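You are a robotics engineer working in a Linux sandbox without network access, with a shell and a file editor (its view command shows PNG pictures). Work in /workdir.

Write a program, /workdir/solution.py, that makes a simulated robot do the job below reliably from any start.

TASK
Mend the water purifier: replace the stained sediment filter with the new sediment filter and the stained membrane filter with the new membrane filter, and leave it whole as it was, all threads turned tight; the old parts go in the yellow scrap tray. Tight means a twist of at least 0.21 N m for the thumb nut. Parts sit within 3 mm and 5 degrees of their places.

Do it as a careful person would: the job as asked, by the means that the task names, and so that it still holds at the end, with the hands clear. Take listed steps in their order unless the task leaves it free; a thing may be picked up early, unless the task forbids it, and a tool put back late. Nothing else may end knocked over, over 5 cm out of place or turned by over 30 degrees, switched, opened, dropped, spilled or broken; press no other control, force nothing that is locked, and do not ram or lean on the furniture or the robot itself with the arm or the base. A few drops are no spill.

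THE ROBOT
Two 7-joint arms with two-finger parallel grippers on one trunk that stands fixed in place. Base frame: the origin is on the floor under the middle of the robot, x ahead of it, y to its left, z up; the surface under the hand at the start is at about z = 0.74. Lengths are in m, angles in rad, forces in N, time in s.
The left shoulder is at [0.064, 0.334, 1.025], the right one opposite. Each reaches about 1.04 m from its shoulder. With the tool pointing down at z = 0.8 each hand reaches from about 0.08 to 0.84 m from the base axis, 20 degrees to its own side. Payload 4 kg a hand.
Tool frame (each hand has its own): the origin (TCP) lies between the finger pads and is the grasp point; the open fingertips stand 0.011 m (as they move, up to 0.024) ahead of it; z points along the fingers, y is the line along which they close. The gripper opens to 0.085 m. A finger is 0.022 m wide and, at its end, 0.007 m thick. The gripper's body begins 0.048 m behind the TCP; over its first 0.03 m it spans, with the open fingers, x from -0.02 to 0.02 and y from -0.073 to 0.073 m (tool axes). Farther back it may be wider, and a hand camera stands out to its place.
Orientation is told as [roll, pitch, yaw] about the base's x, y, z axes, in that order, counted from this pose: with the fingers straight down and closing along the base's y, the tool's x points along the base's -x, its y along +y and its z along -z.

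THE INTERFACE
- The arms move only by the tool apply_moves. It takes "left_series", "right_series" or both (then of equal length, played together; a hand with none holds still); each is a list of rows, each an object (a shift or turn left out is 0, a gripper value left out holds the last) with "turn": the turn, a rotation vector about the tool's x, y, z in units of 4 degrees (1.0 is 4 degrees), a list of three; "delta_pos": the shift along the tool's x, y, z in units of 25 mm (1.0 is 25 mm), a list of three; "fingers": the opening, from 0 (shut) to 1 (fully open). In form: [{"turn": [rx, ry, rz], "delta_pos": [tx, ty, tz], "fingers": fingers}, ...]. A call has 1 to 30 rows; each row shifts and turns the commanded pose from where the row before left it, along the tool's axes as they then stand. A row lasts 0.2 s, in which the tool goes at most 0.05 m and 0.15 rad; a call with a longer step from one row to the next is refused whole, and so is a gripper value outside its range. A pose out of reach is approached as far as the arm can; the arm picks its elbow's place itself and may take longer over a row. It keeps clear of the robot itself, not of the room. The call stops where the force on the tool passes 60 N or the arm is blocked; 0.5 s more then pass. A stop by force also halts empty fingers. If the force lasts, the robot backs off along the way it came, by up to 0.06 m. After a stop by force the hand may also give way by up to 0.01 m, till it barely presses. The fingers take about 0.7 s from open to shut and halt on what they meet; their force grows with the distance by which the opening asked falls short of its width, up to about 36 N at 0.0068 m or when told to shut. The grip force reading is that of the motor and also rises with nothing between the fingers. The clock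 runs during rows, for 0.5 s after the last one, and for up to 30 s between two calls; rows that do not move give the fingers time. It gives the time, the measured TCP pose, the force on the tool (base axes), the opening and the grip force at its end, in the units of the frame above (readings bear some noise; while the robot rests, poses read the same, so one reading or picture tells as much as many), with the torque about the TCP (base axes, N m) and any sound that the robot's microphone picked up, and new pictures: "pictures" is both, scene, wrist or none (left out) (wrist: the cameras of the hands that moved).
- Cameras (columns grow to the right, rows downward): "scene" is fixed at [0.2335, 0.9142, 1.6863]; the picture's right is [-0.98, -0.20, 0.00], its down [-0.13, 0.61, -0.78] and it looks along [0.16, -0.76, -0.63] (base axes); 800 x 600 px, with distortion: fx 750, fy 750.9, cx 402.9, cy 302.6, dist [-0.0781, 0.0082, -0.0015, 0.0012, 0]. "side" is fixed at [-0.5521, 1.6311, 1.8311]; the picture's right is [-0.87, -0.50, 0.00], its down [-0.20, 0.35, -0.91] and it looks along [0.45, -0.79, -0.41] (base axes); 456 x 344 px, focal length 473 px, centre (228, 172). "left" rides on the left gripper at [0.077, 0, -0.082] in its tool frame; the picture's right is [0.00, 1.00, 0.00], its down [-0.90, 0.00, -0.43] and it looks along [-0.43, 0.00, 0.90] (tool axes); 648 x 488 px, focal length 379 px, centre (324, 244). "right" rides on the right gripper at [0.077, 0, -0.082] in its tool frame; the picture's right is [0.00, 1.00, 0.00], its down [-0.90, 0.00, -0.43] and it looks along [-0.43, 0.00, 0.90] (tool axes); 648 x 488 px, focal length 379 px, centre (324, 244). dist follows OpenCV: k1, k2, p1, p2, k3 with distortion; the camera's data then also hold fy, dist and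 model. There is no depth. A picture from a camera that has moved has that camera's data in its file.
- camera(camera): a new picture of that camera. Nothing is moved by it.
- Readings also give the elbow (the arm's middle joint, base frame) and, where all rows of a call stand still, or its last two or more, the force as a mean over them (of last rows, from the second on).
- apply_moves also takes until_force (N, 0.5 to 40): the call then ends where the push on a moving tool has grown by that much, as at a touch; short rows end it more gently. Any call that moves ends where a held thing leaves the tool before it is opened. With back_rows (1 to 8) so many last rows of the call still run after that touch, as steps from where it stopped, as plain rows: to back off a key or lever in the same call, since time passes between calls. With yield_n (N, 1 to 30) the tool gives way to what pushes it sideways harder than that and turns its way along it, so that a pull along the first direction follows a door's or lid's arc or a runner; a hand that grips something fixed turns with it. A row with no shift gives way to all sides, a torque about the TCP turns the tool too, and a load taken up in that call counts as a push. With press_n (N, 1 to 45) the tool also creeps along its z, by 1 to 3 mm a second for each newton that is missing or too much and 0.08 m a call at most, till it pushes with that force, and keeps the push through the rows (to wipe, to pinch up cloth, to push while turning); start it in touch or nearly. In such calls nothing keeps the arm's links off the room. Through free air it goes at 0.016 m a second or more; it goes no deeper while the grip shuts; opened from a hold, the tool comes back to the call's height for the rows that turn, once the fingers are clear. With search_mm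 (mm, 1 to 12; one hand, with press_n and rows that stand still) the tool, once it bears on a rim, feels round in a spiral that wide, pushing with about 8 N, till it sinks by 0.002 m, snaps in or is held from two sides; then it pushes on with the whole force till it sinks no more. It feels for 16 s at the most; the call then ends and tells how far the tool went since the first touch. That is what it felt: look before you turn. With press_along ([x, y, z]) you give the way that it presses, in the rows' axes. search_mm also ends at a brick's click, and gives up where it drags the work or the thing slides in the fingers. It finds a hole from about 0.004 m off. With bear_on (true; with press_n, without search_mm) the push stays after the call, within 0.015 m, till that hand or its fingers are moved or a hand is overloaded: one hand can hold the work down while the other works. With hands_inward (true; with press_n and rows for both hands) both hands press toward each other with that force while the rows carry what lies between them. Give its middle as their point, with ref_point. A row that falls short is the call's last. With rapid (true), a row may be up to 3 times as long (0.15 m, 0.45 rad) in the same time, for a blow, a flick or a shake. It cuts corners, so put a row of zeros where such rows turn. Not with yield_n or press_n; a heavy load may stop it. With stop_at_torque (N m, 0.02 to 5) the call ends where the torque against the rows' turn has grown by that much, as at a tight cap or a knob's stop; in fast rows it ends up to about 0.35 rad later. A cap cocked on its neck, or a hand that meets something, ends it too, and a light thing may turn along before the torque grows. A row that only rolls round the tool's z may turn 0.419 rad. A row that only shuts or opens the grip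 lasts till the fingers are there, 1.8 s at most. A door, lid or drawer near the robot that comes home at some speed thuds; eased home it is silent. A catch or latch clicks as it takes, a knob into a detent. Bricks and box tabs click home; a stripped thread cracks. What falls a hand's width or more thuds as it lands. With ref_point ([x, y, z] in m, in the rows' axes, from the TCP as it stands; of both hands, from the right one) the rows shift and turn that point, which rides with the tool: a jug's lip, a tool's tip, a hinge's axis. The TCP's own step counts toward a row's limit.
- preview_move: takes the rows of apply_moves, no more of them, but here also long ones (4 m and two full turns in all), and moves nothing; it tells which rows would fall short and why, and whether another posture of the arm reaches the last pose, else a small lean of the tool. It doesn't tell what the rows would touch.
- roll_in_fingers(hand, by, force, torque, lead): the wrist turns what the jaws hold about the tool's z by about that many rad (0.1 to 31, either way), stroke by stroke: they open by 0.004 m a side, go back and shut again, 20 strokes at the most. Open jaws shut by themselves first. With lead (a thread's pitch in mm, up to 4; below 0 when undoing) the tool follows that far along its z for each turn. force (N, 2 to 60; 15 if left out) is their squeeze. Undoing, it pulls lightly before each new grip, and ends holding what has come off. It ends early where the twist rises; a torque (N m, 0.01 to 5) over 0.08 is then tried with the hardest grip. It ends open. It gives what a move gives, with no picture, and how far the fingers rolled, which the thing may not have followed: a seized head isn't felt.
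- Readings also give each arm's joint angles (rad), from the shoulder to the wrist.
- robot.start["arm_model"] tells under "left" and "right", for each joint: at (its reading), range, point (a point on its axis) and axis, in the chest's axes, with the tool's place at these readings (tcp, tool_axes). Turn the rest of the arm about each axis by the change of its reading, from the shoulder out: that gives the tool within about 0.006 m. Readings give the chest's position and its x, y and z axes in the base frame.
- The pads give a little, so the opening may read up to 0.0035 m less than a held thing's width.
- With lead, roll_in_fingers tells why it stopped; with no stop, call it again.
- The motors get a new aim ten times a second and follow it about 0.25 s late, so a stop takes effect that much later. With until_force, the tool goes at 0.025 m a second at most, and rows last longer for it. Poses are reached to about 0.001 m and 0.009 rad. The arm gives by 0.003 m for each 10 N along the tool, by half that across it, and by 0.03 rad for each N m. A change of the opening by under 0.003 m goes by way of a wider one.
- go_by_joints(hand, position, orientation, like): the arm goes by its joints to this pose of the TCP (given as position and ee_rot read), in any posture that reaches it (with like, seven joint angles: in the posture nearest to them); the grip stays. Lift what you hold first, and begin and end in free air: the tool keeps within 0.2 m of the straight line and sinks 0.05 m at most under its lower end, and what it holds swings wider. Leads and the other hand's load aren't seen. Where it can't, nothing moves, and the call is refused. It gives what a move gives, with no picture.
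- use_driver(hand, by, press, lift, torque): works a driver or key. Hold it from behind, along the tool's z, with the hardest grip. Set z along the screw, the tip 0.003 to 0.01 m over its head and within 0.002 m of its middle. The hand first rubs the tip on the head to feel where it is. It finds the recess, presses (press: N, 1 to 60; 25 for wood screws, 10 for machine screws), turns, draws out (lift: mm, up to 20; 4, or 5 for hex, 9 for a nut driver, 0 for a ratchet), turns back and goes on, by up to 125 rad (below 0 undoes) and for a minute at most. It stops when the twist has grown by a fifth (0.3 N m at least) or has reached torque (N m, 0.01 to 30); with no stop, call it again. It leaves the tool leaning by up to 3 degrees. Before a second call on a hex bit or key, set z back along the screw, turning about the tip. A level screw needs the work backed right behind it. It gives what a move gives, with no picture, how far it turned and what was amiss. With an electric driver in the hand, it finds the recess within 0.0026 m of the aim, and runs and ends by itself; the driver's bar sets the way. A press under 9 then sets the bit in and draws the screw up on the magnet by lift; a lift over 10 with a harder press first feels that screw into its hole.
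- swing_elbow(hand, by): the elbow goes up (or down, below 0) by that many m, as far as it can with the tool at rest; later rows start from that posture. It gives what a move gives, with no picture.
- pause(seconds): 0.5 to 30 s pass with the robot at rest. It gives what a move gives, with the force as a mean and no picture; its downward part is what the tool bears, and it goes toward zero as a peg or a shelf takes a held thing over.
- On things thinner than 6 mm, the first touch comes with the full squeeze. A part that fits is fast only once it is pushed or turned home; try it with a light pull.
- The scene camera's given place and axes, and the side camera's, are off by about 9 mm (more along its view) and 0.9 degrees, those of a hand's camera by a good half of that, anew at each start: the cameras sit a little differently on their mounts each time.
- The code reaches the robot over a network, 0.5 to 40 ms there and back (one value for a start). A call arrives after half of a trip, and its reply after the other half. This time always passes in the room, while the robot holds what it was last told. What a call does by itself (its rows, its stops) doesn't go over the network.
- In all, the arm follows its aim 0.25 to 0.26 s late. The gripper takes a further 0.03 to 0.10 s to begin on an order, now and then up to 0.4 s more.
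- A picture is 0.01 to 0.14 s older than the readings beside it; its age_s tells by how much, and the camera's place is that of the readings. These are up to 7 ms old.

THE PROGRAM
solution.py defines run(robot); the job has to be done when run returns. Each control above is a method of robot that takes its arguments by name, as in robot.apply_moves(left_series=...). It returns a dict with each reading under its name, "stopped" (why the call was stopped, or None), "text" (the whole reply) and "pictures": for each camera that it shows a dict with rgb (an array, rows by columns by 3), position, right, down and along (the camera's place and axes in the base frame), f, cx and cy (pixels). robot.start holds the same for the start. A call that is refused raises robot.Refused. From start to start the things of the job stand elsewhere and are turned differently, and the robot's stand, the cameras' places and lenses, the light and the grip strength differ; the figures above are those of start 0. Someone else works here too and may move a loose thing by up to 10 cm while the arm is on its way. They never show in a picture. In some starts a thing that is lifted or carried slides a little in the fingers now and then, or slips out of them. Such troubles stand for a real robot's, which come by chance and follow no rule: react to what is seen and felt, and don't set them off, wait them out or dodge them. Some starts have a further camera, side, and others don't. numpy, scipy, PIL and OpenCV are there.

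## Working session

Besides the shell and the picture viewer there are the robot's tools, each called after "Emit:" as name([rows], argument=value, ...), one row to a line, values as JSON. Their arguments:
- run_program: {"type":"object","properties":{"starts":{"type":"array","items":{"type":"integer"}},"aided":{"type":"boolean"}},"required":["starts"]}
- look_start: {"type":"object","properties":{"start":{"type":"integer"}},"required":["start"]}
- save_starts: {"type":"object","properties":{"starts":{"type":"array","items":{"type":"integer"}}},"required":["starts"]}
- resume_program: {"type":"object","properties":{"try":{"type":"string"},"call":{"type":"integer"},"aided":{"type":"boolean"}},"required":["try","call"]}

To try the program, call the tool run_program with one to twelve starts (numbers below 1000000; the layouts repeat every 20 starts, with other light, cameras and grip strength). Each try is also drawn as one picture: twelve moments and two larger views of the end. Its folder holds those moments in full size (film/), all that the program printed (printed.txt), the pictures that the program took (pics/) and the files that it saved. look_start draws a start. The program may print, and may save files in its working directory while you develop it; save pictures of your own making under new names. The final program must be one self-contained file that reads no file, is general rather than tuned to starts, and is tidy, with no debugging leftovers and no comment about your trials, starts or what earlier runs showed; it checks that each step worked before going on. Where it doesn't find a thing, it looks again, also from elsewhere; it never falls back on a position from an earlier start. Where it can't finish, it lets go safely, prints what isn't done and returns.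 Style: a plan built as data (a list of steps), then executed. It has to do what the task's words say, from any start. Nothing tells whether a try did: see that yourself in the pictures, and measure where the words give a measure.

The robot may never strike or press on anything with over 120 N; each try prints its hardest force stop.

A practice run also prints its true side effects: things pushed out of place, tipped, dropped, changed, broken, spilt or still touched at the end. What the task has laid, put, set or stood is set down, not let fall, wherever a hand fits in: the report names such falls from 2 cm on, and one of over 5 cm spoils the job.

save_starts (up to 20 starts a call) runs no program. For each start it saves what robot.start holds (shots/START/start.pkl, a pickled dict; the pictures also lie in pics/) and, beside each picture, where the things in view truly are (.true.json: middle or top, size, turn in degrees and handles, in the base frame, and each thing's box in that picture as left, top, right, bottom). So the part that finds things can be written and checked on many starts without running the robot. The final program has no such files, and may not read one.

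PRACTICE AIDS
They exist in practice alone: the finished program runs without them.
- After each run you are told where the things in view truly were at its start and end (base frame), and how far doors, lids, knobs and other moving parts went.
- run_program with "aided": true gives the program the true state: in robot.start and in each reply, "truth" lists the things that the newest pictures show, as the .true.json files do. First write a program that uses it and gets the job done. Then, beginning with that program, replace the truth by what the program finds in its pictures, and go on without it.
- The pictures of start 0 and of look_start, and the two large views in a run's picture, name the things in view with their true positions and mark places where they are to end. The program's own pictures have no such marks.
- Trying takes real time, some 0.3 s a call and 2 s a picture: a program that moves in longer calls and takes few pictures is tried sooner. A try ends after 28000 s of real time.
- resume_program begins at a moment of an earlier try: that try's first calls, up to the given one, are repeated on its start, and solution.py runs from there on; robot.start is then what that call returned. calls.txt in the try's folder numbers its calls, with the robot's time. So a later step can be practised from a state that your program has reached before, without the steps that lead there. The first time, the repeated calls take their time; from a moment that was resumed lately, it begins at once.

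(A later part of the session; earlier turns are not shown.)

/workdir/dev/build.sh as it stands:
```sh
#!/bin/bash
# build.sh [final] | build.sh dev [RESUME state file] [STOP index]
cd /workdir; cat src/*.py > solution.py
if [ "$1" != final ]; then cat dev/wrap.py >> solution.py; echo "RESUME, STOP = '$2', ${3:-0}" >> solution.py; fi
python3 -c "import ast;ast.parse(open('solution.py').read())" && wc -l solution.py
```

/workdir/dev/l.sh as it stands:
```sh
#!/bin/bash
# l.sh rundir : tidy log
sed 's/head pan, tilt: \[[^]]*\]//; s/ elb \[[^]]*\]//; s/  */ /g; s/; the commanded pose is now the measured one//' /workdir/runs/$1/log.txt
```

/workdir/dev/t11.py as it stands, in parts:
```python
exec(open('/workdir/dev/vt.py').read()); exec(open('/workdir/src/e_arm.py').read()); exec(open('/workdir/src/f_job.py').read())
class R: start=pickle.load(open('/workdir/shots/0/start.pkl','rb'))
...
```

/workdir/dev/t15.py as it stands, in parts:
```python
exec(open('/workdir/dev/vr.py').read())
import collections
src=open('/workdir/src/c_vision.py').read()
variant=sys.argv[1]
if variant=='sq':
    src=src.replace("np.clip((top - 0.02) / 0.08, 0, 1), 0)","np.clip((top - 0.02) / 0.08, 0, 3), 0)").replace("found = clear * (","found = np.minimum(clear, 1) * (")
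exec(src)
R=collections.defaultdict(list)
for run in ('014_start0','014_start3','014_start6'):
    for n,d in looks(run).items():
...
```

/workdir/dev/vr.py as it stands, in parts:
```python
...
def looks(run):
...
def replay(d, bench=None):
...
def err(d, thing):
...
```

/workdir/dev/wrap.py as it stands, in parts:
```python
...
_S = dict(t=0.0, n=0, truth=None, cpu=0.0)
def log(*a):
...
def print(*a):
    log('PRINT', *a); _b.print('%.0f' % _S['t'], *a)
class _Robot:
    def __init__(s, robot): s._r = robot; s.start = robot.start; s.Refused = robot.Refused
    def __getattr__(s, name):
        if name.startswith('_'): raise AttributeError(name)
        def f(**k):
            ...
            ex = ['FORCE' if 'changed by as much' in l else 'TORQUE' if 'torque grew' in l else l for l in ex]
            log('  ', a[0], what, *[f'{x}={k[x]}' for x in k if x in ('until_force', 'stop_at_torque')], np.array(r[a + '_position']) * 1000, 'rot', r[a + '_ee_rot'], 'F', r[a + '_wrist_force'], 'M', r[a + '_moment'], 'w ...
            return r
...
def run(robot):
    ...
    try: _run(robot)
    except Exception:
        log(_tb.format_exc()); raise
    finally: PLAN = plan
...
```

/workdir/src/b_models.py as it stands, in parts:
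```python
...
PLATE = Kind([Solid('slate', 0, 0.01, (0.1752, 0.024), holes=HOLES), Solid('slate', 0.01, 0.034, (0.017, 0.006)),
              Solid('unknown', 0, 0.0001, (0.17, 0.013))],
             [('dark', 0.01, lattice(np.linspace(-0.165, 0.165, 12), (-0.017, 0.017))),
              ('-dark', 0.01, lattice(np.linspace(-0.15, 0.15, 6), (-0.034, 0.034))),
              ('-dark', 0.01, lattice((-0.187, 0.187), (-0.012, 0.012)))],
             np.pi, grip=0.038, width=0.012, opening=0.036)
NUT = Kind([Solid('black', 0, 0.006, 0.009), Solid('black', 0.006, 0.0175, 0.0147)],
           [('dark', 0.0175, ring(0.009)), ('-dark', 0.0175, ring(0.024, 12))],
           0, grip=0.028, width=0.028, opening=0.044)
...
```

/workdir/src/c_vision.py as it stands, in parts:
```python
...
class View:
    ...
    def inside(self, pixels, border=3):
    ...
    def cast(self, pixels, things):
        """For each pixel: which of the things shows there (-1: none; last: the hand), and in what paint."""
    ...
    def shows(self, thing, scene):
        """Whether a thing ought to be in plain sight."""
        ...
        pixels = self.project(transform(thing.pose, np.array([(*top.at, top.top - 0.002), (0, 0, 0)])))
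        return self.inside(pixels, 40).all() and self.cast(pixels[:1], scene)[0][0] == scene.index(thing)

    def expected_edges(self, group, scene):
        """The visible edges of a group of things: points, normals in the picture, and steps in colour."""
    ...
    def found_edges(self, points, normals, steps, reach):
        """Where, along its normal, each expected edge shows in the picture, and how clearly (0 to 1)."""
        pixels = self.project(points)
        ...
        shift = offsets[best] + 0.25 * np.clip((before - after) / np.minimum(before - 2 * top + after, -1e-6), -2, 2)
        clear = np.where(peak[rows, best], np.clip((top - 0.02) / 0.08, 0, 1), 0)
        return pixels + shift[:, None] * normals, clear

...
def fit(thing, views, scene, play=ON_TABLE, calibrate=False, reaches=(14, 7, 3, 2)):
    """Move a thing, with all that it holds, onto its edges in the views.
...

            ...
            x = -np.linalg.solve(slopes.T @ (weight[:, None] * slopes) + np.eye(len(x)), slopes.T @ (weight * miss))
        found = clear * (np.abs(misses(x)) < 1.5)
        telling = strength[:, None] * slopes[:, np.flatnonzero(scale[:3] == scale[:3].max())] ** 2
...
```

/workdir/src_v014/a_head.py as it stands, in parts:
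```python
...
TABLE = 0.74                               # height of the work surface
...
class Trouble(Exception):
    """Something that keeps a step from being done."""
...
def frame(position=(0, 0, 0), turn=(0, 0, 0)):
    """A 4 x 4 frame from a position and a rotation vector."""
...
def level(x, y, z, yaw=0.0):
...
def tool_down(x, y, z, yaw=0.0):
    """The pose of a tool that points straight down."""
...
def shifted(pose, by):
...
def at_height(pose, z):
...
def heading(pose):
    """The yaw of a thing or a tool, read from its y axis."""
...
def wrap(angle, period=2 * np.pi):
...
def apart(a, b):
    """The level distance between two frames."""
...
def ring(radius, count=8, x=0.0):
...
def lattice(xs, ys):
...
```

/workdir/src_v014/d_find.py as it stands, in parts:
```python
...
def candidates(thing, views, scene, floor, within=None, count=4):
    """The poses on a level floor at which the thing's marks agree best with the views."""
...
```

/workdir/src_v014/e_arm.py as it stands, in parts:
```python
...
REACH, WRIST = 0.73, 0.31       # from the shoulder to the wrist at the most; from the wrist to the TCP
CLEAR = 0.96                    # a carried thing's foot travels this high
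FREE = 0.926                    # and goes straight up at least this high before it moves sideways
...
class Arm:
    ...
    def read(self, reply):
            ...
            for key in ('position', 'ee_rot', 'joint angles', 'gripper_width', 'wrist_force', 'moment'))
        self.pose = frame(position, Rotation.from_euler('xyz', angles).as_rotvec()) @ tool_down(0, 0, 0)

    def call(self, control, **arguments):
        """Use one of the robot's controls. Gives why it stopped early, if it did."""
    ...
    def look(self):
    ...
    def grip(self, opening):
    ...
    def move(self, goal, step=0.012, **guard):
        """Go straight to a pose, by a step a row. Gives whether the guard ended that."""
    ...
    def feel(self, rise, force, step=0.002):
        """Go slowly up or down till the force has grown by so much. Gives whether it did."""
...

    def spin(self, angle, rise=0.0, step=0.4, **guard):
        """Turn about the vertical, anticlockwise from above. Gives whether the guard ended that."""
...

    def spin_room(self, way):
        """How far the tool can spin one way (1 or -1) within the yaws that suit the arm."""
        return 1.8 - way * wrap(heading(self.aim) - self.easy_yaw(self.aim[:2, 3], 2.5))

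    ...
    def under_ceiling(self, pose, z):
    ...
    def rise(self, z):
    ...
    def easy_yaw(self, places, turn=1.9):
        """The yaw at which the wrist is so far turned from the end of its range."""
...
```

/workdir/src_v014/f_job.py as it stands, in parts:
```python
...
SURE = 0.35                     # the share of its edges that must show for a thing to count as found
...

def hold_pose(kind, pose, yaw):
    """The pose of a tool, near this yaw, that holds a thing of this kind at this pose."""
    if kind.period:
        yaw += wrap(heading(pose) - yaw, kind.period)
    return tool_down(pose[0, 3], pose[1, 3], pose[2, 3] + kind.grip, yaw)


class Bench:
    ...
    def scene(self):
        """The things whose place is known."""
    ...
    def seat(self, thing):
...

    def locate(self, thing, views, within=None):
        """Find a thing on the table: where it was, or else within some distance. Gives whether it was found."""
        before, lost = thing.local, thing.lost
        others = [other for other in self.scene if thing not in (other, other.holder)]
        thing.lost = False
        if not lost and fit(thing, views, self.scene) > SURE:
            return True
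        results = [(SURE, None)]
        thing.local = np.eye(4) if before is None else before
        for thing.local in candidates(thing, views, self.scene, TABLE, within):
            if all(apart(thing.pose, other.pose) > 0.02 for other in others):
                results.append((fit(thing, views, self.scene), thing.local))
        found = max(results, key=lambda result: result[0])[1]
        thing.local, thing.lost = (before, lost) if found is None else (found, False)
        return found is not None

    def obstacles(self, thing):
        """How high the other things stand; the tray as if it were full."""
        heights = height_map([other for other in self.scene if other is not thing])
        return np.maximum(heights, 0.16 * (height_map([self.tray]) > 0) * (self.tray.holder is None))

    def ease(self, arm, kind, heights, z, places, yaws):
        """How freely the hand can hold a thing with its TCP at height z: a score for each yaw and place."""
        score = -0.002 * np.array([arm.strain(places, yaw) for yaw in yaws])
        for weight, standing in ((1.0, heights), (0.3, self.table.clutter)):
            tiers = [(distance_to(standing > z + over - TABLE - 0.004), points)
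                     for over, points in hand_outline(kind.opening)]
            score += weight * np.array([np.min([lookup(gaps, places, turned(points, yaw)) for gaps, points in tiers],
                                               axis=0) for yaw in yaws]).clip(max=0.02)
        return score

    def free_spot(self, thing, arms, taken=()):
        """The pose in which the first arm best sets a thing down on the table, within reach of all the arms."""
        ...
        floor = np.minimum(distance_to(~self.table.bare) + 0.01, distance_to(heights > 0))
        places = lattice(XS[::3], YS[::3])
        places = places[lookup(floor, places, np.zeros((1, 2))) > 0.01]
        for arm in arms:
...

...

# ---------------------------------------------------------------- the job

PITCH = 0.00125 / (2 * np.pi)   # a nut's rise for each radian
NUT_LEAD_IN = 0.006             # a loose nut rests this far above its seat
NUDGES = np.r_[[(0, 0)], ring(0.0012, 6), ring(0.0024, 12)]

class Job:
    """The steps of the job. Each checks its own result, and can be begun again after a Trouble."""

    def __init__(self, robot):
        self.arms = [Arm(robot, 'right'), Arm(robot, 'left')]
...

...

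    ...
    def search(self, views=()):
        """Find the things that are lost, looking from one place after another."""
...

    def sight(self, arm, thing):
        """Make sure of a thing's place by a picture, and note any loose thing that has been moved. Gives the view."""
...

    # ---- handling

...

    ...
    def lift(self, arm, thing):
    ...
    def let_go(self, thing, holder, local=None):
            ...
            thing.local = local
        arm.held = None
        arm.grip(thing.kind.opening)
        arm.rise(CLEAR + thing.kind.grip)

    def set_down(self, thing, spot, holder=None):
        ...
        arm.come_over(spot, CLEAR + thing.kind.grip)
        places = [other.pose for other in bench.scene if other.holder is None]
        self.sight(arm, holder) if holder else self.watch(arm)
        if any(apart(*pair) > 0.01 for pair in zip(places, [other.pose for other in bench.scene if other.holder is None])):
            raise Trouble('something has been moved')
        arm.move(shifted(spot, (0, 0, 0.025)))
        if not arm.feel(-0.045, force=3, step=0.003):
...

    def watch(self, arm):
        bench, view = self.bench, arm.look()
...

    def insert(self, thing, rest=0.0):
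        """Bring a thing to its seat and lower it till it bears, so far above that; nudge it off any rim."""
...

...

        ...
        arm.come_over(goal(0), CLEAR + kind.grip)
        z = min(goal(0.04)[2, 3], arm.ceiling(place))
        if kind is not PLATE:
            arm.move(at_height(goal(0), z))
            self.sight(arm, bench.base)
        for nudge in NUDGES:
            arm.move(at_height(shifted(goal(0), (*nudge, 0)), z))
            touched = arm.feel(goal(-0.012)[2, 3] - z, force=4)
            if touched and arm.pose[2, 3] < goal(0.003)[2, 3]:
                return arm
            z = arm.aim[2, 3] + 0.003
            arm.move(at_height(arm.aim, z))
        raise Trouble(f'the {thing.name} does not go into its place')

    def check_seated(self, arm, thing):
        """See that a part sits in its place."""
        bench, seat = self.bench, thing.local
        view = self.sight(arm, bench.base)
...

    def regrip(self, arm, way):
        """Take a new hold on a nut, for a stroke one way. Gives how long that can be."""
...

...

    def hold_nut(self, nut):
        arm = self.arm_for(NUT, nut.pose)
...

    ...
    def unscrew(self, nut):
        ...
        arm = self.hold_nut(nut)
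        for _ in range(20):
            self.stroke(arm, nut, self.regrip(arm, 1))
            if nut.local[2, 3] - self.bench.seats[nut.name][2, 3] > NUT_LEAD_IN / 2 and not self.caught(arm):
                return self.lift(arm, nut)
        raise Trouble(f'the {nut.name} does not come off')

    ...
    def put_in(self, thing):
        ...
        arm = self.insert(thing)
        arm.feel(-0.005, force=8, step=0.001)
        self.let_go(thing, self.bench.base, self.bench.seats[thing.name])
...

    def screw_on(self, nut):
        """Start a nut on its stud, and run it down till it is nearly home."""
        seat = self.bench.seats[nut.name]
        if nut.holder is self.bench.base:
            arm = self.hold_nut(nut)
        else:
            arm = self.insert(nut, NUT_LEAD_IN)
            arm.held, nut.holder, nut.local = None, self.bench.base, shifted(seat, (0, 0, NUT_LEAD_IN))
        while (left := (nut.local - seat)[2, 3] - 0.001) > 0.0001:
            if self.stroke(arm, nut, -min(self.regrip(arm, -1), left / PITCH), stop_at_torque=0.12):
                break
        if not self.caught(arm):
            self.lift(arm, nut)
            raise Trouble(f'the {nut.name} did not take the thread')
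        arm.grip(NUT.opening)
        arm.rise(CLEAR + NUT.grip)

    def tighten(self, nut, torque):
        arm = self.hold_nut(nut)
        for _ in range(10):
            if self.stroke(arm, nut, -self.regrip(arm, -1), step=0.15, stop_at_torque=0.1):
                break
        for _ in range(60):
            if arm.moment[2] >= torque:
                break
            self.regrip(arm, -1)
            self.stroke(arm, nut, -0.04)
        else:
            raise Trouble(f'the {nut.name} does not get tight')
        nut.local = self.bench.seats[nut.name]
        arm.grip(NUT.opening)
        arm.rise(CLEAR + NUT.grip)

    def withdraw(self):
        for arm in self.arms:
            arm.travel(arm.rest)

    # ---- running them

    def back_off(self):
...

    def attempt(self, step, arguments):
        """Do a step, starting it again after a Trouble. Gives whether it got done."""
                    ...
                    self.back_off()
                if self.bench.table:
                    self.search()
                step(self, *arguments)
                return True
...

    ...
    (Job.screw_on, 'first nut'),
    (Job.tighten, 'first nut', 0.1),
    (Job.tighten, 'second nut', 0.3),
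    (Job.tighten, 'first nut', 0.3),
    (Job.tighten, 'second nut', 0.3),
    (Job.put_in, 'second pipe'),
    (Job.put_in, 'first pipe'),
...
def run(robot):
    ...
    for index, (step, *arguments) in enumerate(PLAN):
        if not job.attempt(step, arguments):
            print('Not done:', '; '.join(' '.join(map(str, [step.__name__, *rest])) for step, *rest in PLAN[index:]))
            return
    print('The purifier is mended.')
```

```bash
cd /workdir && cat > dev/t16.py <<'EOF'
exec(open('/workdir/dev/vr.py').read())
ims=[]
for run in ('014_start0','014_start3','014_start6'):
    for n,d in looks(run).items():
        B,v=replay(d); p=v.arm.held
        if not p: continue
        e0=err(d,p); p0=p.local; res=[]
        for dz in (0,0.004,0.008,0.012):
            p.local=p0@level(0,0,-dz)
            s=fit(p,[v],B.scene,play=(1e-6,1e-6,0.01,1e-6,1e-6,1e-6),reaches=(5,3,2))
            res.append((s,(p.local-p0)[2,3]*1000))
        print(run[-1],n,p.name,'true',e0,' '.join('%.2f:%.1f'%r for r in res))
EOF
OMP_NUM_THREADS=1 python3 dev/t16.py
```

```text
0 42 first pipe true [ 0.  -0.1 -1.2] 0.26:-0.9 0.16:3.2 0.14:8.5 0.24:14.0
0 64 second pipe true [-0.4  0.2 -0.9] 0.25:-1.0 0.18:2.9 0.04:8.2 0.53:14.6
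0 142 first nut true [-0.3  0.4 -0.2] 0.73:-0.3 0.73:-0.3 0.02:7.3 0.10:11.2
0 264 second nut true [ 0.5  1.  -0.1] 0.47:-1.0 0.19:1.0 0.14:10.3 0.14:10.3
0 289 clamp plate true [-0.1  0.   4.2] 0.33:8.0 0.33:8.0 0.33:8.0 0.33:8.0
0 312 stained sediment filter true [0.5 0.3 3.4] 0.05:-0.5 0.35:4.4 0.14:5.7 0.04:10.8
0 345 new sediment filter true [ 0.1 -0.8 -0.3] 0.68:-0.5 0.68:-0.5 0.68:-0.5 0.02:6.1
0 349 new sediment filter true [-0.1  0.1 -0.3] 0.43:-0.0 0.43:-0.0 0.43:-0.0 0.02:4.6
0 372 stained membrane filter true [-0.5 -0.3 -0.5] 0.48:-0.8 0.48:-0.8 0.01:-2.7 0.01:12.1
3 42 first pipe true [-0.   0.3 -0.7] 0.32:-0.1 0.32:-0.1 0.08:5.2 0.69:14.0
3 64 second pipe true [ 0.1  0.6 -1.3] 0.23:0.3 0.23:0.3 0.24:0.3 0.71:14.3
3 151 first nut true [-0.3 -0.  -0.1] 1.00:0.5 1.00:0.5 0.21:12.0 0.21:12.0
3 235 second nut true [-0.1 -0.5 -0.8] 0.51:-0.1 0.51:-0.1 0.09:9.8 0.12:11.2
3 256 clamp plate true [ 1.   0.9 -0.4] 0.73:-0.3 0.73:-0.3 0.73:-0.3 0.01:10.6
3 279 stained sediment filter true [ 0.3  1.4 -0.9] 0.71:-1.0 0.02:-4.0 0.01:3.7 0.01:10.0
3 301 new sediment filter true [ 0.2 -0.2 -0.7] 0.15:1.9 0.14:1.9 0.14:1.9 0.03:9.0
3 305 new sediment filter true [-0.9 -0.4 -0.7] 0.10:1.5 0.04:2.8 0.04:2.8 0.04:2.8
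3 327 stained membrane filter true [ 0.6  0.3 -0.6] 0.78:-0.2 0.17:0.4 0.01:4.8 0.01:5.7
3 349 new membrane filter true [ 0.5  0.  -0.2] 0.20:1.2 0.20:1.3 0.20:1.2 0.17:1.3
3 353 new membrane filter true [-0.   0.4 -0.1] 0.26:0.9 0.26:1.0 0.26:0.9 0.01:7.6
3 389 clamp plate true [ 0.2  0.1 -0.1] 0.51:1.5 0.51:1.5 0.51:1.5 0.05:9.8
3 451 clamp plate true [0.2 0.2 5.7] 0.47:6.6 0.47:6.6 0.47:6.6 0.47:6.6
3 513 clamp plate true [ 0.1 -0.3  5.1] 0.71:5.2 0.71:5.2 0.71:5.2 0.71:5.2
3 575 clamp plate true [-0.2 -0.2  5.1] 0.70:5.7 0.70:5.7 0.70:5.7 0.70:5.7
3 637 clamp plate true [0.3 0.5 4.6] 0.71:5.2 0.71:5.2 0.70:5.2 0.71:5.2
6 42 first pipe true [-0.2 -0.2 -1.3] 0.27:-2.3 0.17:3.5 0.09:6.5 0.70:14.0
6 63 second pipe true [ 0.6 -0.1 -0.8] 0.75:-0.5 0.75:-0.5 0.05:3.3 0.79:13.9
6 144 first nut true [ 0.2 -0.6  1. ] 1.00:0.6 1.00:0.6 0.01:9.8 0.21:11.9
6 224 second nut true [ 0.3 -0.2 -0.7] 0.97:-0.6 0.97:-0.6 0.22:10.3 0.22:10.3
6 246 clamp plate true [-0.1 -0.1 -0.4] 0.42:-1.7 0.42:-1.7 0.41:-1.7 0.14:11.0
6 269 stained sediment filter true [-0.   0.3  0. ] 0.90:0.3 0.11:1.2 0.04:2.4 0.02:9.1
6 291 new sediment filter true [-0.6 -0.2 -0.3] 0.47:-0.4 0.46:-0.4 0.40:-0.4 0.05:10.5
6 295 new sediment filter true [-0.5  0.3 -0.6] 0.46:0.1 0.46:0.1 0.37:-0.3 0.00:3.1
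6 316 stained membrane filter true [ 0.3 -0.2 -0.7] 0.48:-0.8 0.52:-0.8 0.36:-0.8 0.01:6.4
6 351 new membrane filter true [-0.3 -0.2 -0.5] 0.46:0.6 0.38:0.5 0.41:0.5 0.02:8.9
6 375 new membrane filter true [-0.1  0.1 -0.8] 0.39:-0.2 0.09:-1.7 0.10:-1.7 0.05:10.0
6 379 new membrane filter true [ 0.1  0.4 -0.9] 0.52:-0.1 0.13:-1.3 0.13:-1.3 0.01:8.9
6 413 clamp plate true [-0.2  1.   0. ] 0.44:3.2 0.44:3.2 0.44:3.2 0.08:12.7
6 446 clamp plate true [-0.   0.1  0.4] 0.51:-1.4 0.51:-1.4 0.51:-1.4 0.07:10.1
6 469 second nut true [ 0.   0.2 -0.4] 0.95:-0.9 0.03:2.3 0.14:10.3 0.14:10.3
6 473 second nut true [ 0.8  1.  -0.6] 0.95:-0.7 0.94:-0.7 0.24:10.3 0.22:10.3
6 523 first nut true [-0.  -0.7 -0.3] 0.98:0.8 0.98:0.8 0.19:12.3 0.19:12.3
6 527 first nut true [-0.1 -1.2 -0.4] 0.97:0.9 0.97:0.9 0.07:8.0 0.11:12.4
6 751 second pipe true [ 0.7 -0.2 -0.9] 0.31:1.0 0.31:1.0 0.04:5.7 0.04:5.9
6 755 second pipe true [-0.4 -0.5 -0.7] 0.28:-1.9 0.29:2.4 0.07:7.4 0.06:7.3
6 777 first pipe true [ 0.5 -0.7 -0.8] 0.36:-0.3 0.34:1.5 0.20:7.9 0.77:14.3
6 781 first pipe true [ 0.7 -0.9 -0.8] 0.60:0.3 0.60:0.3 0.30:2.3 0.11:3.9
```

```bash
cd /workdir && ls runs/019_start3 runs/020_start3 runs/021_start6; dev/l.sh 019_start3 | cut -c1-210 | head -70; dev/l.sh 014_start6 | awk '$1>=466 && $1<=484' | cut -c1-200;  dev/l.sh 014_start6 | awk '$1>=755 && $1<=762' | cut -c1-200
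```

```text
runs/019_start3:
calls.txt
film
film.png
log.txt
pics
printed.txt
solution.py

runs/020_start3:
calls.txt
film
film.png
log.txt
pics
printed.txt
solution.py
state07.pkl
views.pkl

runs/021_start6:
calls.txt
film
film.png
log.txt
pics
printed.txt
solution.py
 0 0.0 Traceback (most recent call last):
 File "solution.py", line 1298, in run
 try: _run(robot)
 ~~~~^^^^^^^
 File "solution.py", line 1209, in run
 for index, (step, *arguments) in enumerate(PLAN):
 ^^^^^^^^^^^^^^^^^^
TypeError: cannot unpack non-iterable NoneType object

 466 831.4 r rows8 [ 502.1 -304.2 989.3] rot [-0.002, 0.002, -2.36] F [-0.6, 0.2, -0.3] M [-0.01, -0.02, -0.02] w 0.0278 
 467 833.4 r joints [ 598. -294.2 987.5] rot [0.0, 0.003, -1.874] F [0.0, 0.6, -0.3] M [0.0, -0.02, 0.0] w 0.0278 
 469 834.4 LOOK right held second nut err [ 0. 0.2 -0.4] 0.0 tilt 1
 469 834.4 fit purifier sup 0.73 moved [-0.2 0.2 -0. ] at [ 569.8 -176.1 740. ] -57.6 err [-0.2 -0.1 -0. ] 0.4 tilt 0
 469 834.4 fit first pipe sup 0.39 moved [-0.3 -0.1 -0. ] at [ 441.8 -231.5 740. ] -90.5 err [-0.2 0.5 -0.5] -0.5 tilt 0
 470 836.6 r joints [ 655.8 -311.4 987.5] rot [0.0, 0.003, -1.876] F [0.5, 0.7, 0.0] M [0.02, 0.01, -0.02] w 0.0278 
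 471 837.3 r rows1 [ 654.5 -312.1 980.3] rot [0.0, 0.003, -1.874] F [-0.5, -0.2, 0.2] M [0.0, -0.03, 0.0] w 0.0278 
 473 838.4 LOOK right held second nut err [ 0.8 1. -0.6] 0.0 tilt 1
 473 838.4 fit purifier sup 0.68 moved [-0.2 0.1 0. ] at [ 569.6 -176. 740. ] -57.6 err [-0.4 -0. -0. ] 0.4 tilt 0
 474 839.7 r rows1 [ 654.6 -311.1 979.3] rot [0.002, 0.003, -1.874] F [-0.6, 0.3, 0.3] M [-0.04, 0.0, 0.04] w 0.0278 
 475 844.5 r rows26 until_force=4 [ 655.2 -310.9 941.3] rot [0.0, -0.001, -1.873] F [-1.5, -0.6, 0.5] M [0.02, -0.02, 0.04] w 0.0278 FORCE
 476 847.3 r rows7 stop_at_torque=0.12 [ 655.2 -311.8 940.8] rot [0.0, -0.002, 2.013] F [-0.2, -0.1, 2.6] M [0.05, 0.03, -0.01] w 0.0278 
 477 848.2 r grip [ 655.2 -311.9 939.8] rot [0.0, -0.002, 2.011] F [-1.5, 0.1, 0.2] M [-0.01, 0.0, -0.01] w 0.0436 
 478 851.5 r rows9 [ 654.5 -311. 940.1] rot [0.0, -0.004, -0.668] F [1.2, 0.0, 0.4] M [0.0, -0.01, -0.01] w 0.0436 
 479 852.6 r grip [ 654.6 -311.3 940.5] rot [0.002, -0.004, -0.668] F [0.9, -0.2, -0.8] M [0.01, 0.02, -0.03] w 0.03 
 480 855.8 r rows9 stop_at_torque=0.12 [ 655.1 -311.8 939.7] rot [-0.005, 0.002, 2.011] F [1.1, -3.3, 0.1] M [0.02, 0.14, 0.0] w 0.03 
 481 856.7 r grip [ 654.7 -311.3 938.9] rot [-0.003, 0.0, 2.011] F [0.5, 0.0, 0.8] M [0.01, -0.02, -0.03] w 0.0435 
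 482 860.2 r rows10 [ 655.2 -311.4 939.2] rot [0.004, 0.0, -0.669] F [-0.1, -0.1, 0.4] M [0.01, -0.01, -0.02] w 0.0435 
 483 861.3 r grip [ 655.2 -311.5 939.2] rot [0.002, -0.002, -0.669] F [-0.4, 0.4, -0.1] M [-0.04, 0.01, -0.05] w 0.0289 
 484 864.8 r rows10 stop_at_torque=0.12 [ 655.2 -312.1 938.8] rot [-0.004, 0.0, 2.004] F [-2.0, -2.6, 0.5] M [-0.07, 0.05, 0.04] w 0.0279 
 755 1265.5 LOOK right held second pipe err [-0.4 -0.5 -0.7] 0.3 tilt 0
 755 1265.5 fit purifier sup 0.76 moved [ 0.4 -0.6 0. ] at [ 569.9 -177. 740. ] -57.6 err [-0.1 -1. -0. ] 0.4 tilt 0
 755 1265.5 fit scrap tray sup 0.71 moved [ 0.3 -0.7 0. ] at [ 534.6 -461.3 740. ] 84.0 err [-0.4 -2.3 18.5] -0.0 tilt None
 756 1266.7 r rows1 [ 611.2 -241.4 979.6] rot [0.002, -0.004, -1.007] F [0.2, -0.2, -0.5] M [-0.03, 0.0, 0.01] w 0.0136 
 757 1271.7 r rows26 until_force=4 [ 611.2 -241.8 939. ] rot [0.002, -0.002, -1.007] F [0.1, 0.5, 0.1] M [0.01, 0.02, -0.03] w 0.0136 FORCE
 758 1273.4 r rows6 until_force=8 [ 611.3 -241.8 939. ] rot [0.003, -0.002, -1.005] F [-2.2, -0.7, 5.3] M [-0.05, 0.03, 0.05] w 0.0136 
 759 1275.0 r grip [ 611.3 -241.9 939. ] rot [0.002, -0.002, -1.007] F [0.1, 0.0, -0.4] M [0.04, 0.01, -0.01] w 0.0406 
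 760 1276.0 r rows3 [ 611.9 -241.7 993.3] rot [0.002, -0.002, -1.007] F [-0.3, -0.1, 0.7] M [-0.01, 0.01, 0.02] w 0.0406 
 762 1277.1 LOOK right 
 762 1277.1 fit purifier sup 0.88 moved [-0.2 0.5 -0. ] at [ 569.7 -176.5 740. ] -57.4 err [-0.3 -0.5 -0. ] 0.6 tilt 0
 762 1277.1 fit scrap tray sup 0.72 moved [-0. 0.4 0. ] at [ 534.6 -461. 740. ] 84.0 err [-0.4 -2. 18.5] -0.0 tilt None
 762 1277.1 fit second pipe sup 0.96 moved [ 0.2 0.2 -0. ] at [ 610.8 -240.4 908. ] -57.7 err [ 0.8 0.6 -0.5] 0.3 tilt 0
 762 1277.1 STEP 20 put_in first pipe cpu 69
```

```bash
cd /workdir && dev/l.sh 020_start3 | grep -v fit | sed 's/rot \[[^]]*\]//' | cut -c1-200 | tail -62
```

```text
 257 492.2 r rows6 [ 463.2 -128.9 961.9]  F [-0.4, -0.7, -1.5] M [-0.01, 0.01, 0.01] w 0.012
 258 493.0 r rows1 [ 464.3 -128.5 961.2]  F [0.3, -0.3, -1.4] M [0.01, 0.0, -0.02] w 0.012
 259 494.7 r rows30 until_force=1.5 [ 464.1 -128. 956.9]  F [-0.5, -0.4, -0.9] M [0.0, 0.0, 0.01] w 0.012 FORCE
 260 497.2 r rows10 [ 464. -127.8 953.5]  F [-2.6, -1.0, -1.0] M [-0.05, 0.04, 0.04] w 0.012
 261 499.8 r rows10 [ 463.9 -127.8 947.6]  F [-2.2, -1.8, -1.4] M [-0.01, 0.03, -0.02] w 0.012
 262 502.3 r rows10 [ 463.9 -128. 943. ]  F [-1.9, -1.9, 1.5] M [-0.19, 0.14, -0.01] w 0.012
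 263 504.8 r rows10 [ 463.6 -128.1 942. ]  F [-1.9, -3.1, -0.5] M [0.09, -0.05, 0.0] w 0.012
 264 507.3 r rows10 [ 464. -128.3 937.2]  F [-1.4, -2.0, -2.1] M [-0.07, 0.04, 0.04] w 0.012
 265 508.3 TRUTH [([0.463, -0.13, 0.829], -131.0, 0), ([0.464, -0.128, 0.916], -131.0, 0)] [-1.07, -2.44, -1.22]
 265 508.3 TRY 0 1.2 0
 266 509.9 r rows5 [ 464.1 -128. 962.3]  F [0.2, 0.3, -2.0] M [0.02, 0.03, 0.0] w 0.012
 267 510.6 r rows1 [ 463.5 -129.3 962.6]  F [0.3, 0.4, -1.6] M [-0.02, -0.02, 0.01] w 0.012
 268 515.6 r rows30 until_force=1.5 [ 464.5 -129.1 942.9]  F [0.1, -1.1, -0.7] M [0.02, 0.0, -0.03] w 0.012 FORCE
 269 518.1 r rows10 [ 463.9 -128.4 935.2]  F [0.0, -0.3, -2.4] M [0.0, -0.02, -0.01] w 0.012
 270 519.2 TRUTH [([0.463, -0.13, 0.829], -131.0, 0), ([0.464, -0.129, 0.914], -130.0, 0)] [-0.41, -0.24, -1.94]
 270 519.2 TRY -2 0 0
 271 520.9 r rows6 [ 465.3 -128.3 962.5]  F [-0.4, 0.0, -1.6] M [-0.01, 0.01, -0.01] w 0.012
 272 521.6 r rows1 [ 462.4 -128.6 962.4]  F [-0.1, -0.3, -1.8] M [-0.01, 0.01, 0.02] w 0.012
 273 528.3 r rows30 until_force=1.5 [ 462.7 -129.5 933. ]  F [-0.5, -0.1, -0.5] M [0.06, -0.11, -0.02] w 0.012 FORCE
 274 529.4 TRUTH [([0.463, -0.13, 0.829], -131.0, 0), ([0.463, -0.13, 0.912], -131.0, 0)] [-0.07, -0.11, -0.1]
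 274 529.4 TRY 0 -2 0
 275 531.1 r rows6 [ 461.8 -130.1 962.6]  F [0.0, -0.5, -1.4] M [-0.01, 0.01, -0.02] w 0.012
 276 531.8 r rows1 [ 461.9 -127. 961.9]  F [0.3, 0.0, -1.7] M [0.02, 0.0, 0.01] w 0.012
 277 534.0 r rows30 until_force=1.5 [ 462.7 -126.6 956.5]  F [0.0, -0.5, -0.7] M [-0.02, 0.02, -0.03] w 0.012 FORCE
 278 536.5 r rows10 [ 462.5 -126.3 956.5]  F [0.2, -0.8, -1.0] M [0.07, -0.13, 0.05] w 0.012
 279 539.0 r rows10 [ 462.7 -126.8 955.1]  F [1.1, -2.1, -1.2] M [-0.05, -0.05, -0.28] w 0.012
 280 541.5 r rows10 [ 463.5 -127.4 951.3]  F [2.9, -1.7, -1.3] M [-0.1, -0.02, 0.05] w 0.012
 281 544.0 r rows10 [ 463.4 -127.6 947.2]  F [2.0, -3.3, -2.0] M [-0.1, -0.04, 0.04] w 0.012
 282 546.6 r rows10 [ 463.5 -127.6 943.8]  F [1.3, -4.5, -1.1] M [-0.09, -0.04, 0.02] w 0.012
 283 547.6 TRUTH [([0.463, -0.13, 0.829], -131.0, 0), ([0.463, -0.128, 0.923], -131.0, 1)] [1.82, -3.2, -0.53]
 283 547.6 TRY 0 0 0.6
 284 548.9 r rows4 [ 461.3 -126.2 960.9]  F [0.1, 0.0, -2.5] M [-0.01, 0.0, 0.01] w 0.012
 285 549.6 r rows1 [ 464. -127.6 961.1]  F [-1.4, -0.8, -1.1] M [0.04, -0.02, 0.0] w 0.012
 286 551.3 r rows30 until_force=1.5 [ 465.3 -127.2 957.5]  F [-1.0, -0.2, -1.6] M [0.03, -0.02, 0.01] w 0.012 FORCE
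 287 553.8 r rows10 [ 464.5 -128.3 953.6]  F [-2.3, -1.3, -2.7] M [-0.02, 0.0, 0.04] w 0.012
 288 556.4 r rows10 [ 464. -128. 949.5]  F [-1.6, -1.9, -0.7] M [0.0, -0.01, 0.15] w 0.012
 289 558.9 r rows10 [ 463.8 -127.9 944.6]  F [-1.4, -2.2, -0.6] M [-0.08, 0.02, 0.13] w 0.012
 290 561.4 r rows10 [ 464.2 -128.3 943.6]  F [-2.3, -1.0, -0.2] M [0.01, 0.0, 0.05] w 0.012
 291 563.9 r rows10 [ 463.9 -128.4 940.8]  F [-2.1, -1.1, -0.5] M [0.02, -0.02, 0.1] w 0.012
 292 564.9 TRUTH [([0.463, -0.13, 0.829], -131.0, 0), ([0.464, -0.128, 0.92], -131.0, 1)] [-1.78, -1.77, -1.09]
 292 564.9 TRY -1.5 1.5 -0.5
 293 566.4 r rows5 [ 465.2 -128.7 961.4]  F [-0.4, 0.0, -2.1] M [0.02, 0.0, -0.03] w 0.012
 294 567.2 r rows1 [ 465.6 -129.9 962.2]  F [0.1, -0.4, -1.5] M [0.03, -0.03, -0.01] w 0.012
 295 569.7 r rows30 until_force=1.5 [ 465.1 -129.7 955. ]  F [-0.5, -0.4, -1.0] M [0.02, 0.01, -0.03] w 0.012 FORCE
 296 572.2 r rows10 [ 464.1 -129.3 953.2]  F [-0.8, 0.8, -2.5] M [0.06, 0.03, -0.16] w 0.012
 297 574.7 r rows10 [ 465. -129.1 946.2]  F [-0.3, 1.3, -1.5] M [0.02, 0.04, -0.15] w 0.012
 298 577.2 r rows10 [ 464.7 -129.3 940.5]  F [-1.7, -0.2, -2.1] M [0.02, -0.01, -0.14] w 0.012
 299 579.7 r rows10 [ 464.7 -129.1 934. ]  F [-0.8, 1.0, -2.8] M [0.0, 0.0, -0.09] w 0.012
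 300 580.8 TRUTH [([0.463, -0.13, 0.829], -131.0, 0), ([0.464, -0.129, 0.913], -131.0, 0)] [-1.0, 0.49, -1.69]
 300 580.8 TRY 2 -1.5 0.8
 301 582.5 r rows6 [ 463.8 -129. 963.5]  F [0.2, -0.4, -1.0] M [0.0, 0.0, -0.03] w 0.012
 302 583.2 r rows1 [ 463.4 -124.3 962.7]  F [-0.7, 0.6, -2.2] M [0.03, 0.02, 0.0] w 0.012
 303 585.0 r rows30 until_force=1.5 [ 464.1 -124.5 957.4]  F [0.5, 0.4, -2.0] M [0.12, -0.12, -0.06] w 0.012 FORCE
 304 587.5 r rows10 [ 464.4 -124.8 957.2]  F [-0.1, 1.1, -0.8] M [0.19, -0.16, 0.04] w 0.012
 305 590.1 r rows10 [ 463.9 -124.7 957.3]  F [-0.8, -1.0, 2.1] M [0.39, -0.32, 0.07] w 0.012
 306 592.6 r rows10 [ 462.2 -125.9 954.5]  F [-3.8, -3.1, -0.2] M [0.03, -0.03, 0.1] w 0.012
 307 595.1 r rows10 [ 462.1 -125.4 953.2]  F [-2.1, -3.4, -0.1] M [0.04, -0.01, 0.06] w 0.012
 308 597.6 r rows10 [ 462.3 -125.8 952.1]  F [-2.8, -4.2, -1.6] M [-0.08, 0.06, 0.01] w 0.012
 309 598.6 TRUTH [([0.463, -0.129, 0.829], -131.0, 0), ([0.462, -0.126, 0.931], -132.0, 2)] [-3.09, -3.09, -1.26]
 310 599.5 r rows2 [ 463.8 -124.3 961.9]  F [0.9, 0.1, -2.4] M [0.0, -0.02, -0.02] w 0.012
 310 599.5 PRINT The purifier is mended.
 310 599.5 END cpu 2
```

```bash
cd /workdir && python3 - <<'EOF'
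def edit(p, *pairs):
    s=open(p).read()
    for a,b in pairs:
        assert s.count(a)==1, (p,a,s.count(a))
        s=s.replace(a,b)
    open(p,'w').write(s)
edit('src/c_vision.py',
("np.clip((top - 0.02) / 0.08, 0, 1), 0)","np.clip((top - 0.02) / 0.08, 0, 3), 0)"),
("and how clearly (0 to 1).","and how clearly (1 is plain)."),
("found = clear * (","found = np.minimum(clear, 1) * ("),
("""        return self.inside(pixels, 40).all() and self.cast(pixels[:1], scene)[0][0] == scene.index(thing)""",
"""        return (self.inside(pixels, 40).all() and np.linalg.norm((self.pose - thing.pose)[:3, 3]) < 0.45
                and len(self.expected_edges([thing], scene)[0]) > 30)"""))
edit('src/e_arm.py',
("""        self.pose = frame(position, Rotation""","""        self.force = np.array(reply.get(f'{self.name}_mean force', self.force))
        self.pose = frame(position, Rotation"""),
("""    def spin(self, angle""",'''    def wiggle(self, radius):
        """Circle once while pressing down lightly, so that a held part finds its hole; then give way sideways."""
        steps = np.diff(np.r_[[(0, 0)], ring(radius), [(radius, 0), (0, 0)]], axis=0)
        rows = [{'delta_pos': [*(step / 0.025).tolist(), 0]} for step in steps]
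        stopped = self.call('apply_moves', **{f'{self.name}_series': rows}, press_n=2)
        self.aim = self.pose if stopped else at_height(self.aim, self.pose[2, 3])
        self.call('pause', seconds=0.5)
        self.move(shifted(self.aim, (*self.force[:2] / STIFFNESS, 0)))

    def spin(self, angle'''),
("""        return 1.8 - way * wrap(heading(self.aim) - self.easy_yaw(self.aim[:2, 3], 2.5))""",
"""        return 1.5 - way * wrap(heading(self.aim) - self.easy_yaw(self.aim[:2, 3], 3.4))"""),
("""CLEAR = 0.96 ""","""STIFFNESS = 5000                # of the arm across the tool, N / m
CLEAR = 0.96 """))
s=open('src/f_job.py').read()
i=s.index('# ---------------------------------------------------------------- the job')
open('src/f_bench.py','w').write(s[:i]); open('src/g_job.py','w').write(s[i:])
import os; os.remove('src/f_job.py')
s=open('src/f_bench.py').read()
a=s.index("    def locate("); b=s.index("    def ease(")
s=s[:a]+'''    def locate(self, thing, views, within=None):
        """Find a thing on the table: where it was, or else within some distance. Gives whether it was found."""
        before, lost = np.eye(4) if thing.local is None else thing.local, thing.lost
        others = [other for other in self.scene if thing not in (other, other.holder)]
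        thing.local, thing.lost = before, False
        if not lost and fit(thing, views, self.scene) > SURE:
            return True
        best, found, thing.local = SURE, None, before
        for pose in candidates(thing, views, self.scene, TABLE, within):
            if all(apart(pose, other.pose) > 0.02 for other in others):
                thing.local = level(*pose[:3, 3], nearest_yaw(thing.kind, pose, heading(before)))
                support = fit(thing, views, self.scene)
                if support > best:
                    best, found = support, thing.local
        thing.local, thing.lost = (before, lost) if found is None else (found, False)
        return found is not None

    def review(self, view, target=None):
        """Compare a view with what is known, and fix the target's place by it. Gives the things that have moved."""
        moved = []
        for thing in self.scene:
            if thing is target or thing.holder is None and view.shows(thing, self.scene):
                before = thing.local
                if not self.locate(thing, [view], within=0.13):
                    thing.lost = thing is target
                if thing.lost or apart(thing.local, before) > 0.015:
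                    moved.append(thing)
                elif thing is not target:
                    thing.local = before
        return moved

'''+s[b:]
open('src/f_bench.py','w').write(s)
edit('src/f_bench.py',
('''def hold_pose(kind, pose, yaw):
    """The pose of a tool, near this yaw, that holds a thing of this kind at this pose."""
    if kind.period:
        yaw += wrap(heading(pose) - yaw, kind.period)
    return tool_down(pose[0, 3], pose[1, 3], pose[2, 3] + kind.grip, yaw)
''','''def nearest_yaw(kind, pose, yaw):
    """The yaw, nearest to this one, at which a thing of this kind looks as it does at this pose."""
    return yaw + wrap(heading(pose) - yaw, kind.period) if kind.period else yaw


def hold_pose(kind, pose, yaw):
    """The pose of a tool, near this yaw, that holds a thing of this kind at this pose."""
    return tool_down(pose[0, 3], pose[1, 3], pose[2, 3] + kind.grip, nearest_yaw(kind, pose, yaw))
'''),
("""        places = lattice(XS[::3], YS[::3])
""","""        places = lattice(XS[XS < 0.8][::3], YS[::3])
"""))

s=open('src/g_job.py').read()
def between(a,b,new):
    global s
    i=s.index(a); j=s.index(b,i); s=s[:i]+new+s[j:]
between("NUT_LEAD_IN =","\n\n\nclass Job","""THREAD = 0.0078                 # a loose nut rests this far above its seat
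SLACK = 0.009                   # a part may have slid this far in the fingers; any rim would hold it up higher
WIGGLES = (0.0008, 0.0016, 0.0024, 0.0032, 0.0016, 0.004, 0.0016)""")
between("    def sight(","    # ---- handling",'''    def sight(self, arm, thing=None):
        """Look whether all is where it was, and make sure of one thing's place. Gives the view."""
        view = arm.look()
        for moved in self.bench.review(view, thing and (thing.holder or thing)):
            raise Trouble(f'the {moved.name} is not where it was')
        return view

''')
between("        places = [other.pose for other","        arm.move(shifted(spot, (0, 0, 0.025)))","        self.sight(arm, holder)\n")
between("    def watch(","    def insert(","")
between("        z = min(goal(0.04)","    def check_seated(",'''        if kind is not PLATE:
            arm.move(arm.under_ceiling(goal(0), goal(0.04)[2, 3]))
            self.sight(arm, bench.base)
        arm.move(arm.under_ceiling(goal(0), goal(0.038 if kind is not NUT else 0.018)[2, 3]))
        for radius in WIGGLES:
            touched = arm.feel(goal(-0.008)[2, 3] - arm.aim[2, 3], force=2, step=0.0012)
            if not touched:
                break
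            if arm.pose[2, 3] < goal(0.0025 if kind is NUT else SLACK)[2, 3] or kind is NUT and self.on_stud(arm):
                return arm
            arm.wiggle(radius)
        self.set_down(thing, bench.free_spot(thing, [arm]))
        raise Trouble(f'the {thing.name} does not go into its place')

''')
between("    def regrip(","    def hold_nut(",'''    def regrip(self, arm, nut, way, least=1.0):
        """Take a new hold on a nut if little room is left for a stroke one way. Gives how long that can be."""
        if arm.spin_room(way) < least:
            arm.grip(NUT.opening)
            arm.spin(-way * arm.spin_room(-way), nut.pose[2, 3] + NUT.grip - arm.aim[2, 3])
            arm.grip(0)
            if abs(arm.opening - NUT.width) > 0.004:
                raise Trouble(f'the fingers lost their hold on the {nut.name}')
        return arm.spin_room(way)

    def stroke(self, arm, nut, angle, **options):
        """Turn a nut along its thread. Gives whether the guard on the torque ended that."""
        room = arm.spin_room(1)
        stopped = arm.spin(angle, PITCH * angle, **options)
        nut.local = shifted(nut.local, (0, 0, PITCH * (room - arm.spin_room(1))))
        return stopped

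    def run_down(self, arm, nut, gap):
        """Turn a nut down till it is so far above its seat. Gives whether it got stiff before that."""
        while (angle := (self.bench.gap(nut) - gap) / PITCH) > 0.3:
            if self.stroke(arm, nut, -min(self.regrip(arm, nut, -1), angle),
                           step=0.4 if self.bench.gap(nut) > 0.0015 else 0.2, stop_at_torque=0.12):
                return True
        return False

    def on_stud(self, arm):
        """Whether the held nut is hemmed in from both sides."""
        start, blocked = arm.aim, []
        for side in (1, -1):
            blocked.append(arm.move(start @ frame((0, 0.003 * side, 0)), step=0.001, until_force=4))
            arm.move(start)
        return all(blocked)

    def on_thread(self, arm, nut):
        """Whether a light pull shows the held nut to be on its thread. If not, it stays lifted."""
        start = arm.aim
        held = arm.feel(0.005, force=3.5, step=0.001)
        if held:
            arm.move(start)
        else:
            nut.local = shifted(nut.local, (0, 0, 0.005))
        return held

''')
between("        for _ in range(20):\n            self.stroke","        raise Trouble(f'the {nut.name} does not come off",'''        for _ in range(20):
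            self.stroke(arm, nut, self.regrip(arm, nut, 1))
            if self.bench.gap(nut) > 0.7 * THREAD and not self.on_thread(arm, nut):
                return self.lift(arm, nut)
''')
s=s.replace("arm.feel(-0.005, force=8, step=0.001)","arm.feel(-0.012, force=8, step=0.0015)")
between("    def screw_on(","    def withdraw(",'''    def screw_on(self, nut):
        """Start a nut on its stud, and run it down till it is nearly home."""
        bench = self.bench
        if nut.holder is bench.base:
            arm = self.hold_nut(nut)
        else:
            arm = self.insert(nut, THREAD)
            arm.held, nut.holder, nut.local = None, bench.base, shifted(bench.seats[nut.name], (0, 0, THREAD))
        for gap in (THREAD - 0.003, 0.001):
            self.run_down(arm, nut, gap)
            if not self.on_thread(arm, nut):
                self.lift(arm, nut)
                self.set_down(nut, bench.free_spot(nut, [arm]))
                raise Trouble(f'the {nut.name} did not take the thread')
        self.withdraw_from(arm, NUT)

    def tighten(self, nut, torque=None):
        """Turn a nut down till it bears on the plate, and then on to a torque."""
        arm = self.hold_nut(nut)
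        if not self.run_down(arm, nut, min(self.bench.gap(nut), 0) - 0.004):
            raise Trouble(f'the {nut.name} does not come home')
        nut.local = self.bench.seats[nut.name]
        if torque:
            self.wrench(arm, nut, torque)
        self.withdraw_from(arm, NUT)

    def wrench(self, arm, nut, torque):
        """Turn a nut in small steps till the twist reaches the torque, or the fingers ride over its knurls."""
        twists, least = [0.0] * 3, 1.0
        for _ in range(int(self.regrip(arm, nut, -1, least=2.2) / 0.08)):
            self.stroke(arm, nut, -0.08, step=0.05)
            twists.append(arm.moment[2])
            means, least = np.convolve(twists, np.ones(3) / 3, 'valid'), min(least, arm.opening)
            slipping = means.max() > 0.7 * torque and twists[-1] < means.max() / 2 and arm.opening > least + 0.001
            if means[-1] >= torque or slipping:
                return
        raise Trouble(f'the {nut.name} does not get tight')

''')
s=s.replace('''        arm.held = None
        arm.grip(thing.kind.opening)
        arm.rise(CLEAR + thing.kind.grip)
''','''        self.withdraw_from(arm, thing.kind)

    def withdraw_from(self, arm, kind):
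        arm.held = None
        arm.grip(kind.opening)
        arm.rise(CLEAR + kind.grip)
''')
s=s.replace("""    (Job.tighten, 'first nut', 0.1),
    (Job.tighten, 'second nut', 0.3),
    (Job.tighten, 'first nut', 0.3),
    (Job.tighten, 'second nut', 0.3),
""","""    (Job.tighten, 'first nut'),
    (Job.tighten, 'second nut', 0.45),
    (Job.tighten, 'first nut', 0.45),
""")
s=s.replace('''    def attempt(self''','''    def give_up(self):
        """Set down whatever is held, and get the hands clear."""
        for arm in self.arms:
            if arm.held:
                self.attempt(Job.lay_aside, [arm.held.name])
        self.attempt(Job.withdraw, [])

    def attempt(self''')
s=s.replace('''                if self.bench.table:
                    self.search()
''','''                if self.bench.table and step is not Job.withdraw:
                    self.search()
''')
s=s.replace('''        if not job.attempt(step, arguments):
''','''        if not job.attempt(step, arguments):
            job.give_up()
''')
open('src/g_job.py','w').write(s)
edit('src/f_bench.py',('''    def locate(''','''    def gap(self, thing):
        """How far above its seat a part is."""
        return (thing.pose - self.seat(thing))[2, 3]

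    def locate('''))
EOF
dev/build.sh dev; grep -n "def search" -A18 src/g_job.py
```

```text
1356 solution.py
53:    def search(self, views=()):
54-        """Find the things that are lost, looking from one place after another."""
55-        arm, viewpoints = self.arms[0], iter(SURVEY + SEARCH if not views else SEARCH)
56-        while True:
57-            lost = [thing for thing in self.bench.things.values()
58-                    if thing.lost and not (views and self.bench.locate(thing, views))]
59-            if not lost:
60-                return
61-            viewpoint = next(viewpoints, None)
62-            if viewpoint is None:
63-                raise Trouble(f'the {lost[0].name} is nowhere to be seen')
64-            self.use(arm)
65-            arm.travel(tool_down(*viewpoint))
66-            views = [arm.look()]
67-
68-    def sight(self, arm, thing=None):
69-        """Look whether all is where it was, and make sure of one thing's place. Gives the view."""
70-        view = arm.look()
71-        for moved in self.bench.review(view, thing and (thing.holder or thing)):
```

```bash
cd /workdir && cat > dev/ed.py <<'EOF'
def edit(p, *pairs):
    p='/workdir/'+p; s=open(p).read()
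    for a,b in pairs:
        assert s.count(a)==1, (p,a,s.count(a))
        s=s.replace(a,b)
    open(p,'w').write(s)
def between(p,a,b,new):
    p='/workdir/'+p; s=open(p).read(); i=s.index(a); j=s.index(b,i); open(p,'w').write(s[:i]+new+s[j:])
EOF
python3 - <<'EOF'
exec(open('/workdir/dev/ed.py').read())
edit('src/g_job.py',
("""            arm = self.insert(nut, THREAD)
""","""            arm = self.insert(nut, THREAD)
            arm.feel(-0.006, force=2, step=0.001)
"""),
("""        if not self.run_down(arm, nut, min(self.bench.gap(nut), 0) - 0.004):
            raise Trouble(f'the {nut.name} does not come home')
        nut.local = self.bench.seats[nut.name]
        if torque:
            self.wrench(arm, nut, torque)
        self.withdraw_from(arm, NUT)
""","""        while self.run_down(arm, nut, -0.004):
            if torque is None or self.wrench(arm, nut, torque):
                nut.local = self.bench.seats[nut.name]
                return self.withdraw_from(arm, NUT)
        nut.local = self.bench.seats[nut.name]
        raise Trouble(f'the {nut.name} does not get tight')
"""),
('''"""Turn a nut in small steps till the twist reaches the torque, or the fingers ride over its knurls."""''',
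'''"""Turn a nut in small steps. Gives whether the twist reached the torque, or all that the fingers can give."""'''),
("""                return
        raise Trouble(f'the {nut.name} does not get tight')
""","""                return True
        return False
"""))
edit('dev/wrap.py',("""    log('PRINT', *a); _b.print('%.0f' % _S['t'], *a)
""","""    log('PRINT', *a); _b.print('%.0f' % _S['t'], *a)
    if 'nowhere' in a[0] and QUIT: raise _Quit()
class _Quit(Exception): pass
QUIT = True
"""),("""    except Exception:
        log(""","""    except _Quit: pass
    except Exception:
        log("""),
("for x in k if x in ('until_force', 'stop_at_torque')","for x in k if x in ('until_force', 'stop_at_torque', 'press_n')"))
EOF
dev/build.sh dev; python3 -m pyflakes solution.py 2>/dev/null | head; OMP_NUM_THREADS=1 python3 - <<'EOF'
exec(open('/workdir/dev/vr.py').read())
import time
for run in ('014_start3',):
    for n,d in list(looks(run).items())[8:40]:
        B,v=replay(d); t=time.time(); m=B.review(v); print(n,[x.name for x in m],'%.1f'%(time.time()-t),end='; ')
EOF
```

```text
1361 solution.py
31 [] 0.6; 34 [] 0.9; 42 [] 0.0; 48 [] 0.4; 52 [] 0.2; 55 [] 1.2; 64 [] 1.1; 70 [] 1.0; 74 [] 0.7; 77 [] 0.7; 151 [] 1.2; 158 [] 0.2; 164 [] 0.3; 167 [] 0.2; 235 [] 0.2; 241 [] 0.3; 246 [] 0.2; 249 [] 0.3; 256 [] 0.0; 262 [] 0.3; 267 [] 0.3; 270 [] 2.2; 279 [] 0.3; 285 [] 0.3; 290 [] 0.3; 293 [] 0.5; 301 [] 0.3; 305 [] 0.8; 312 [] 0.3; 316 [] 0.1; 319 [] 0.4; 327 [] 0.2; 
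```

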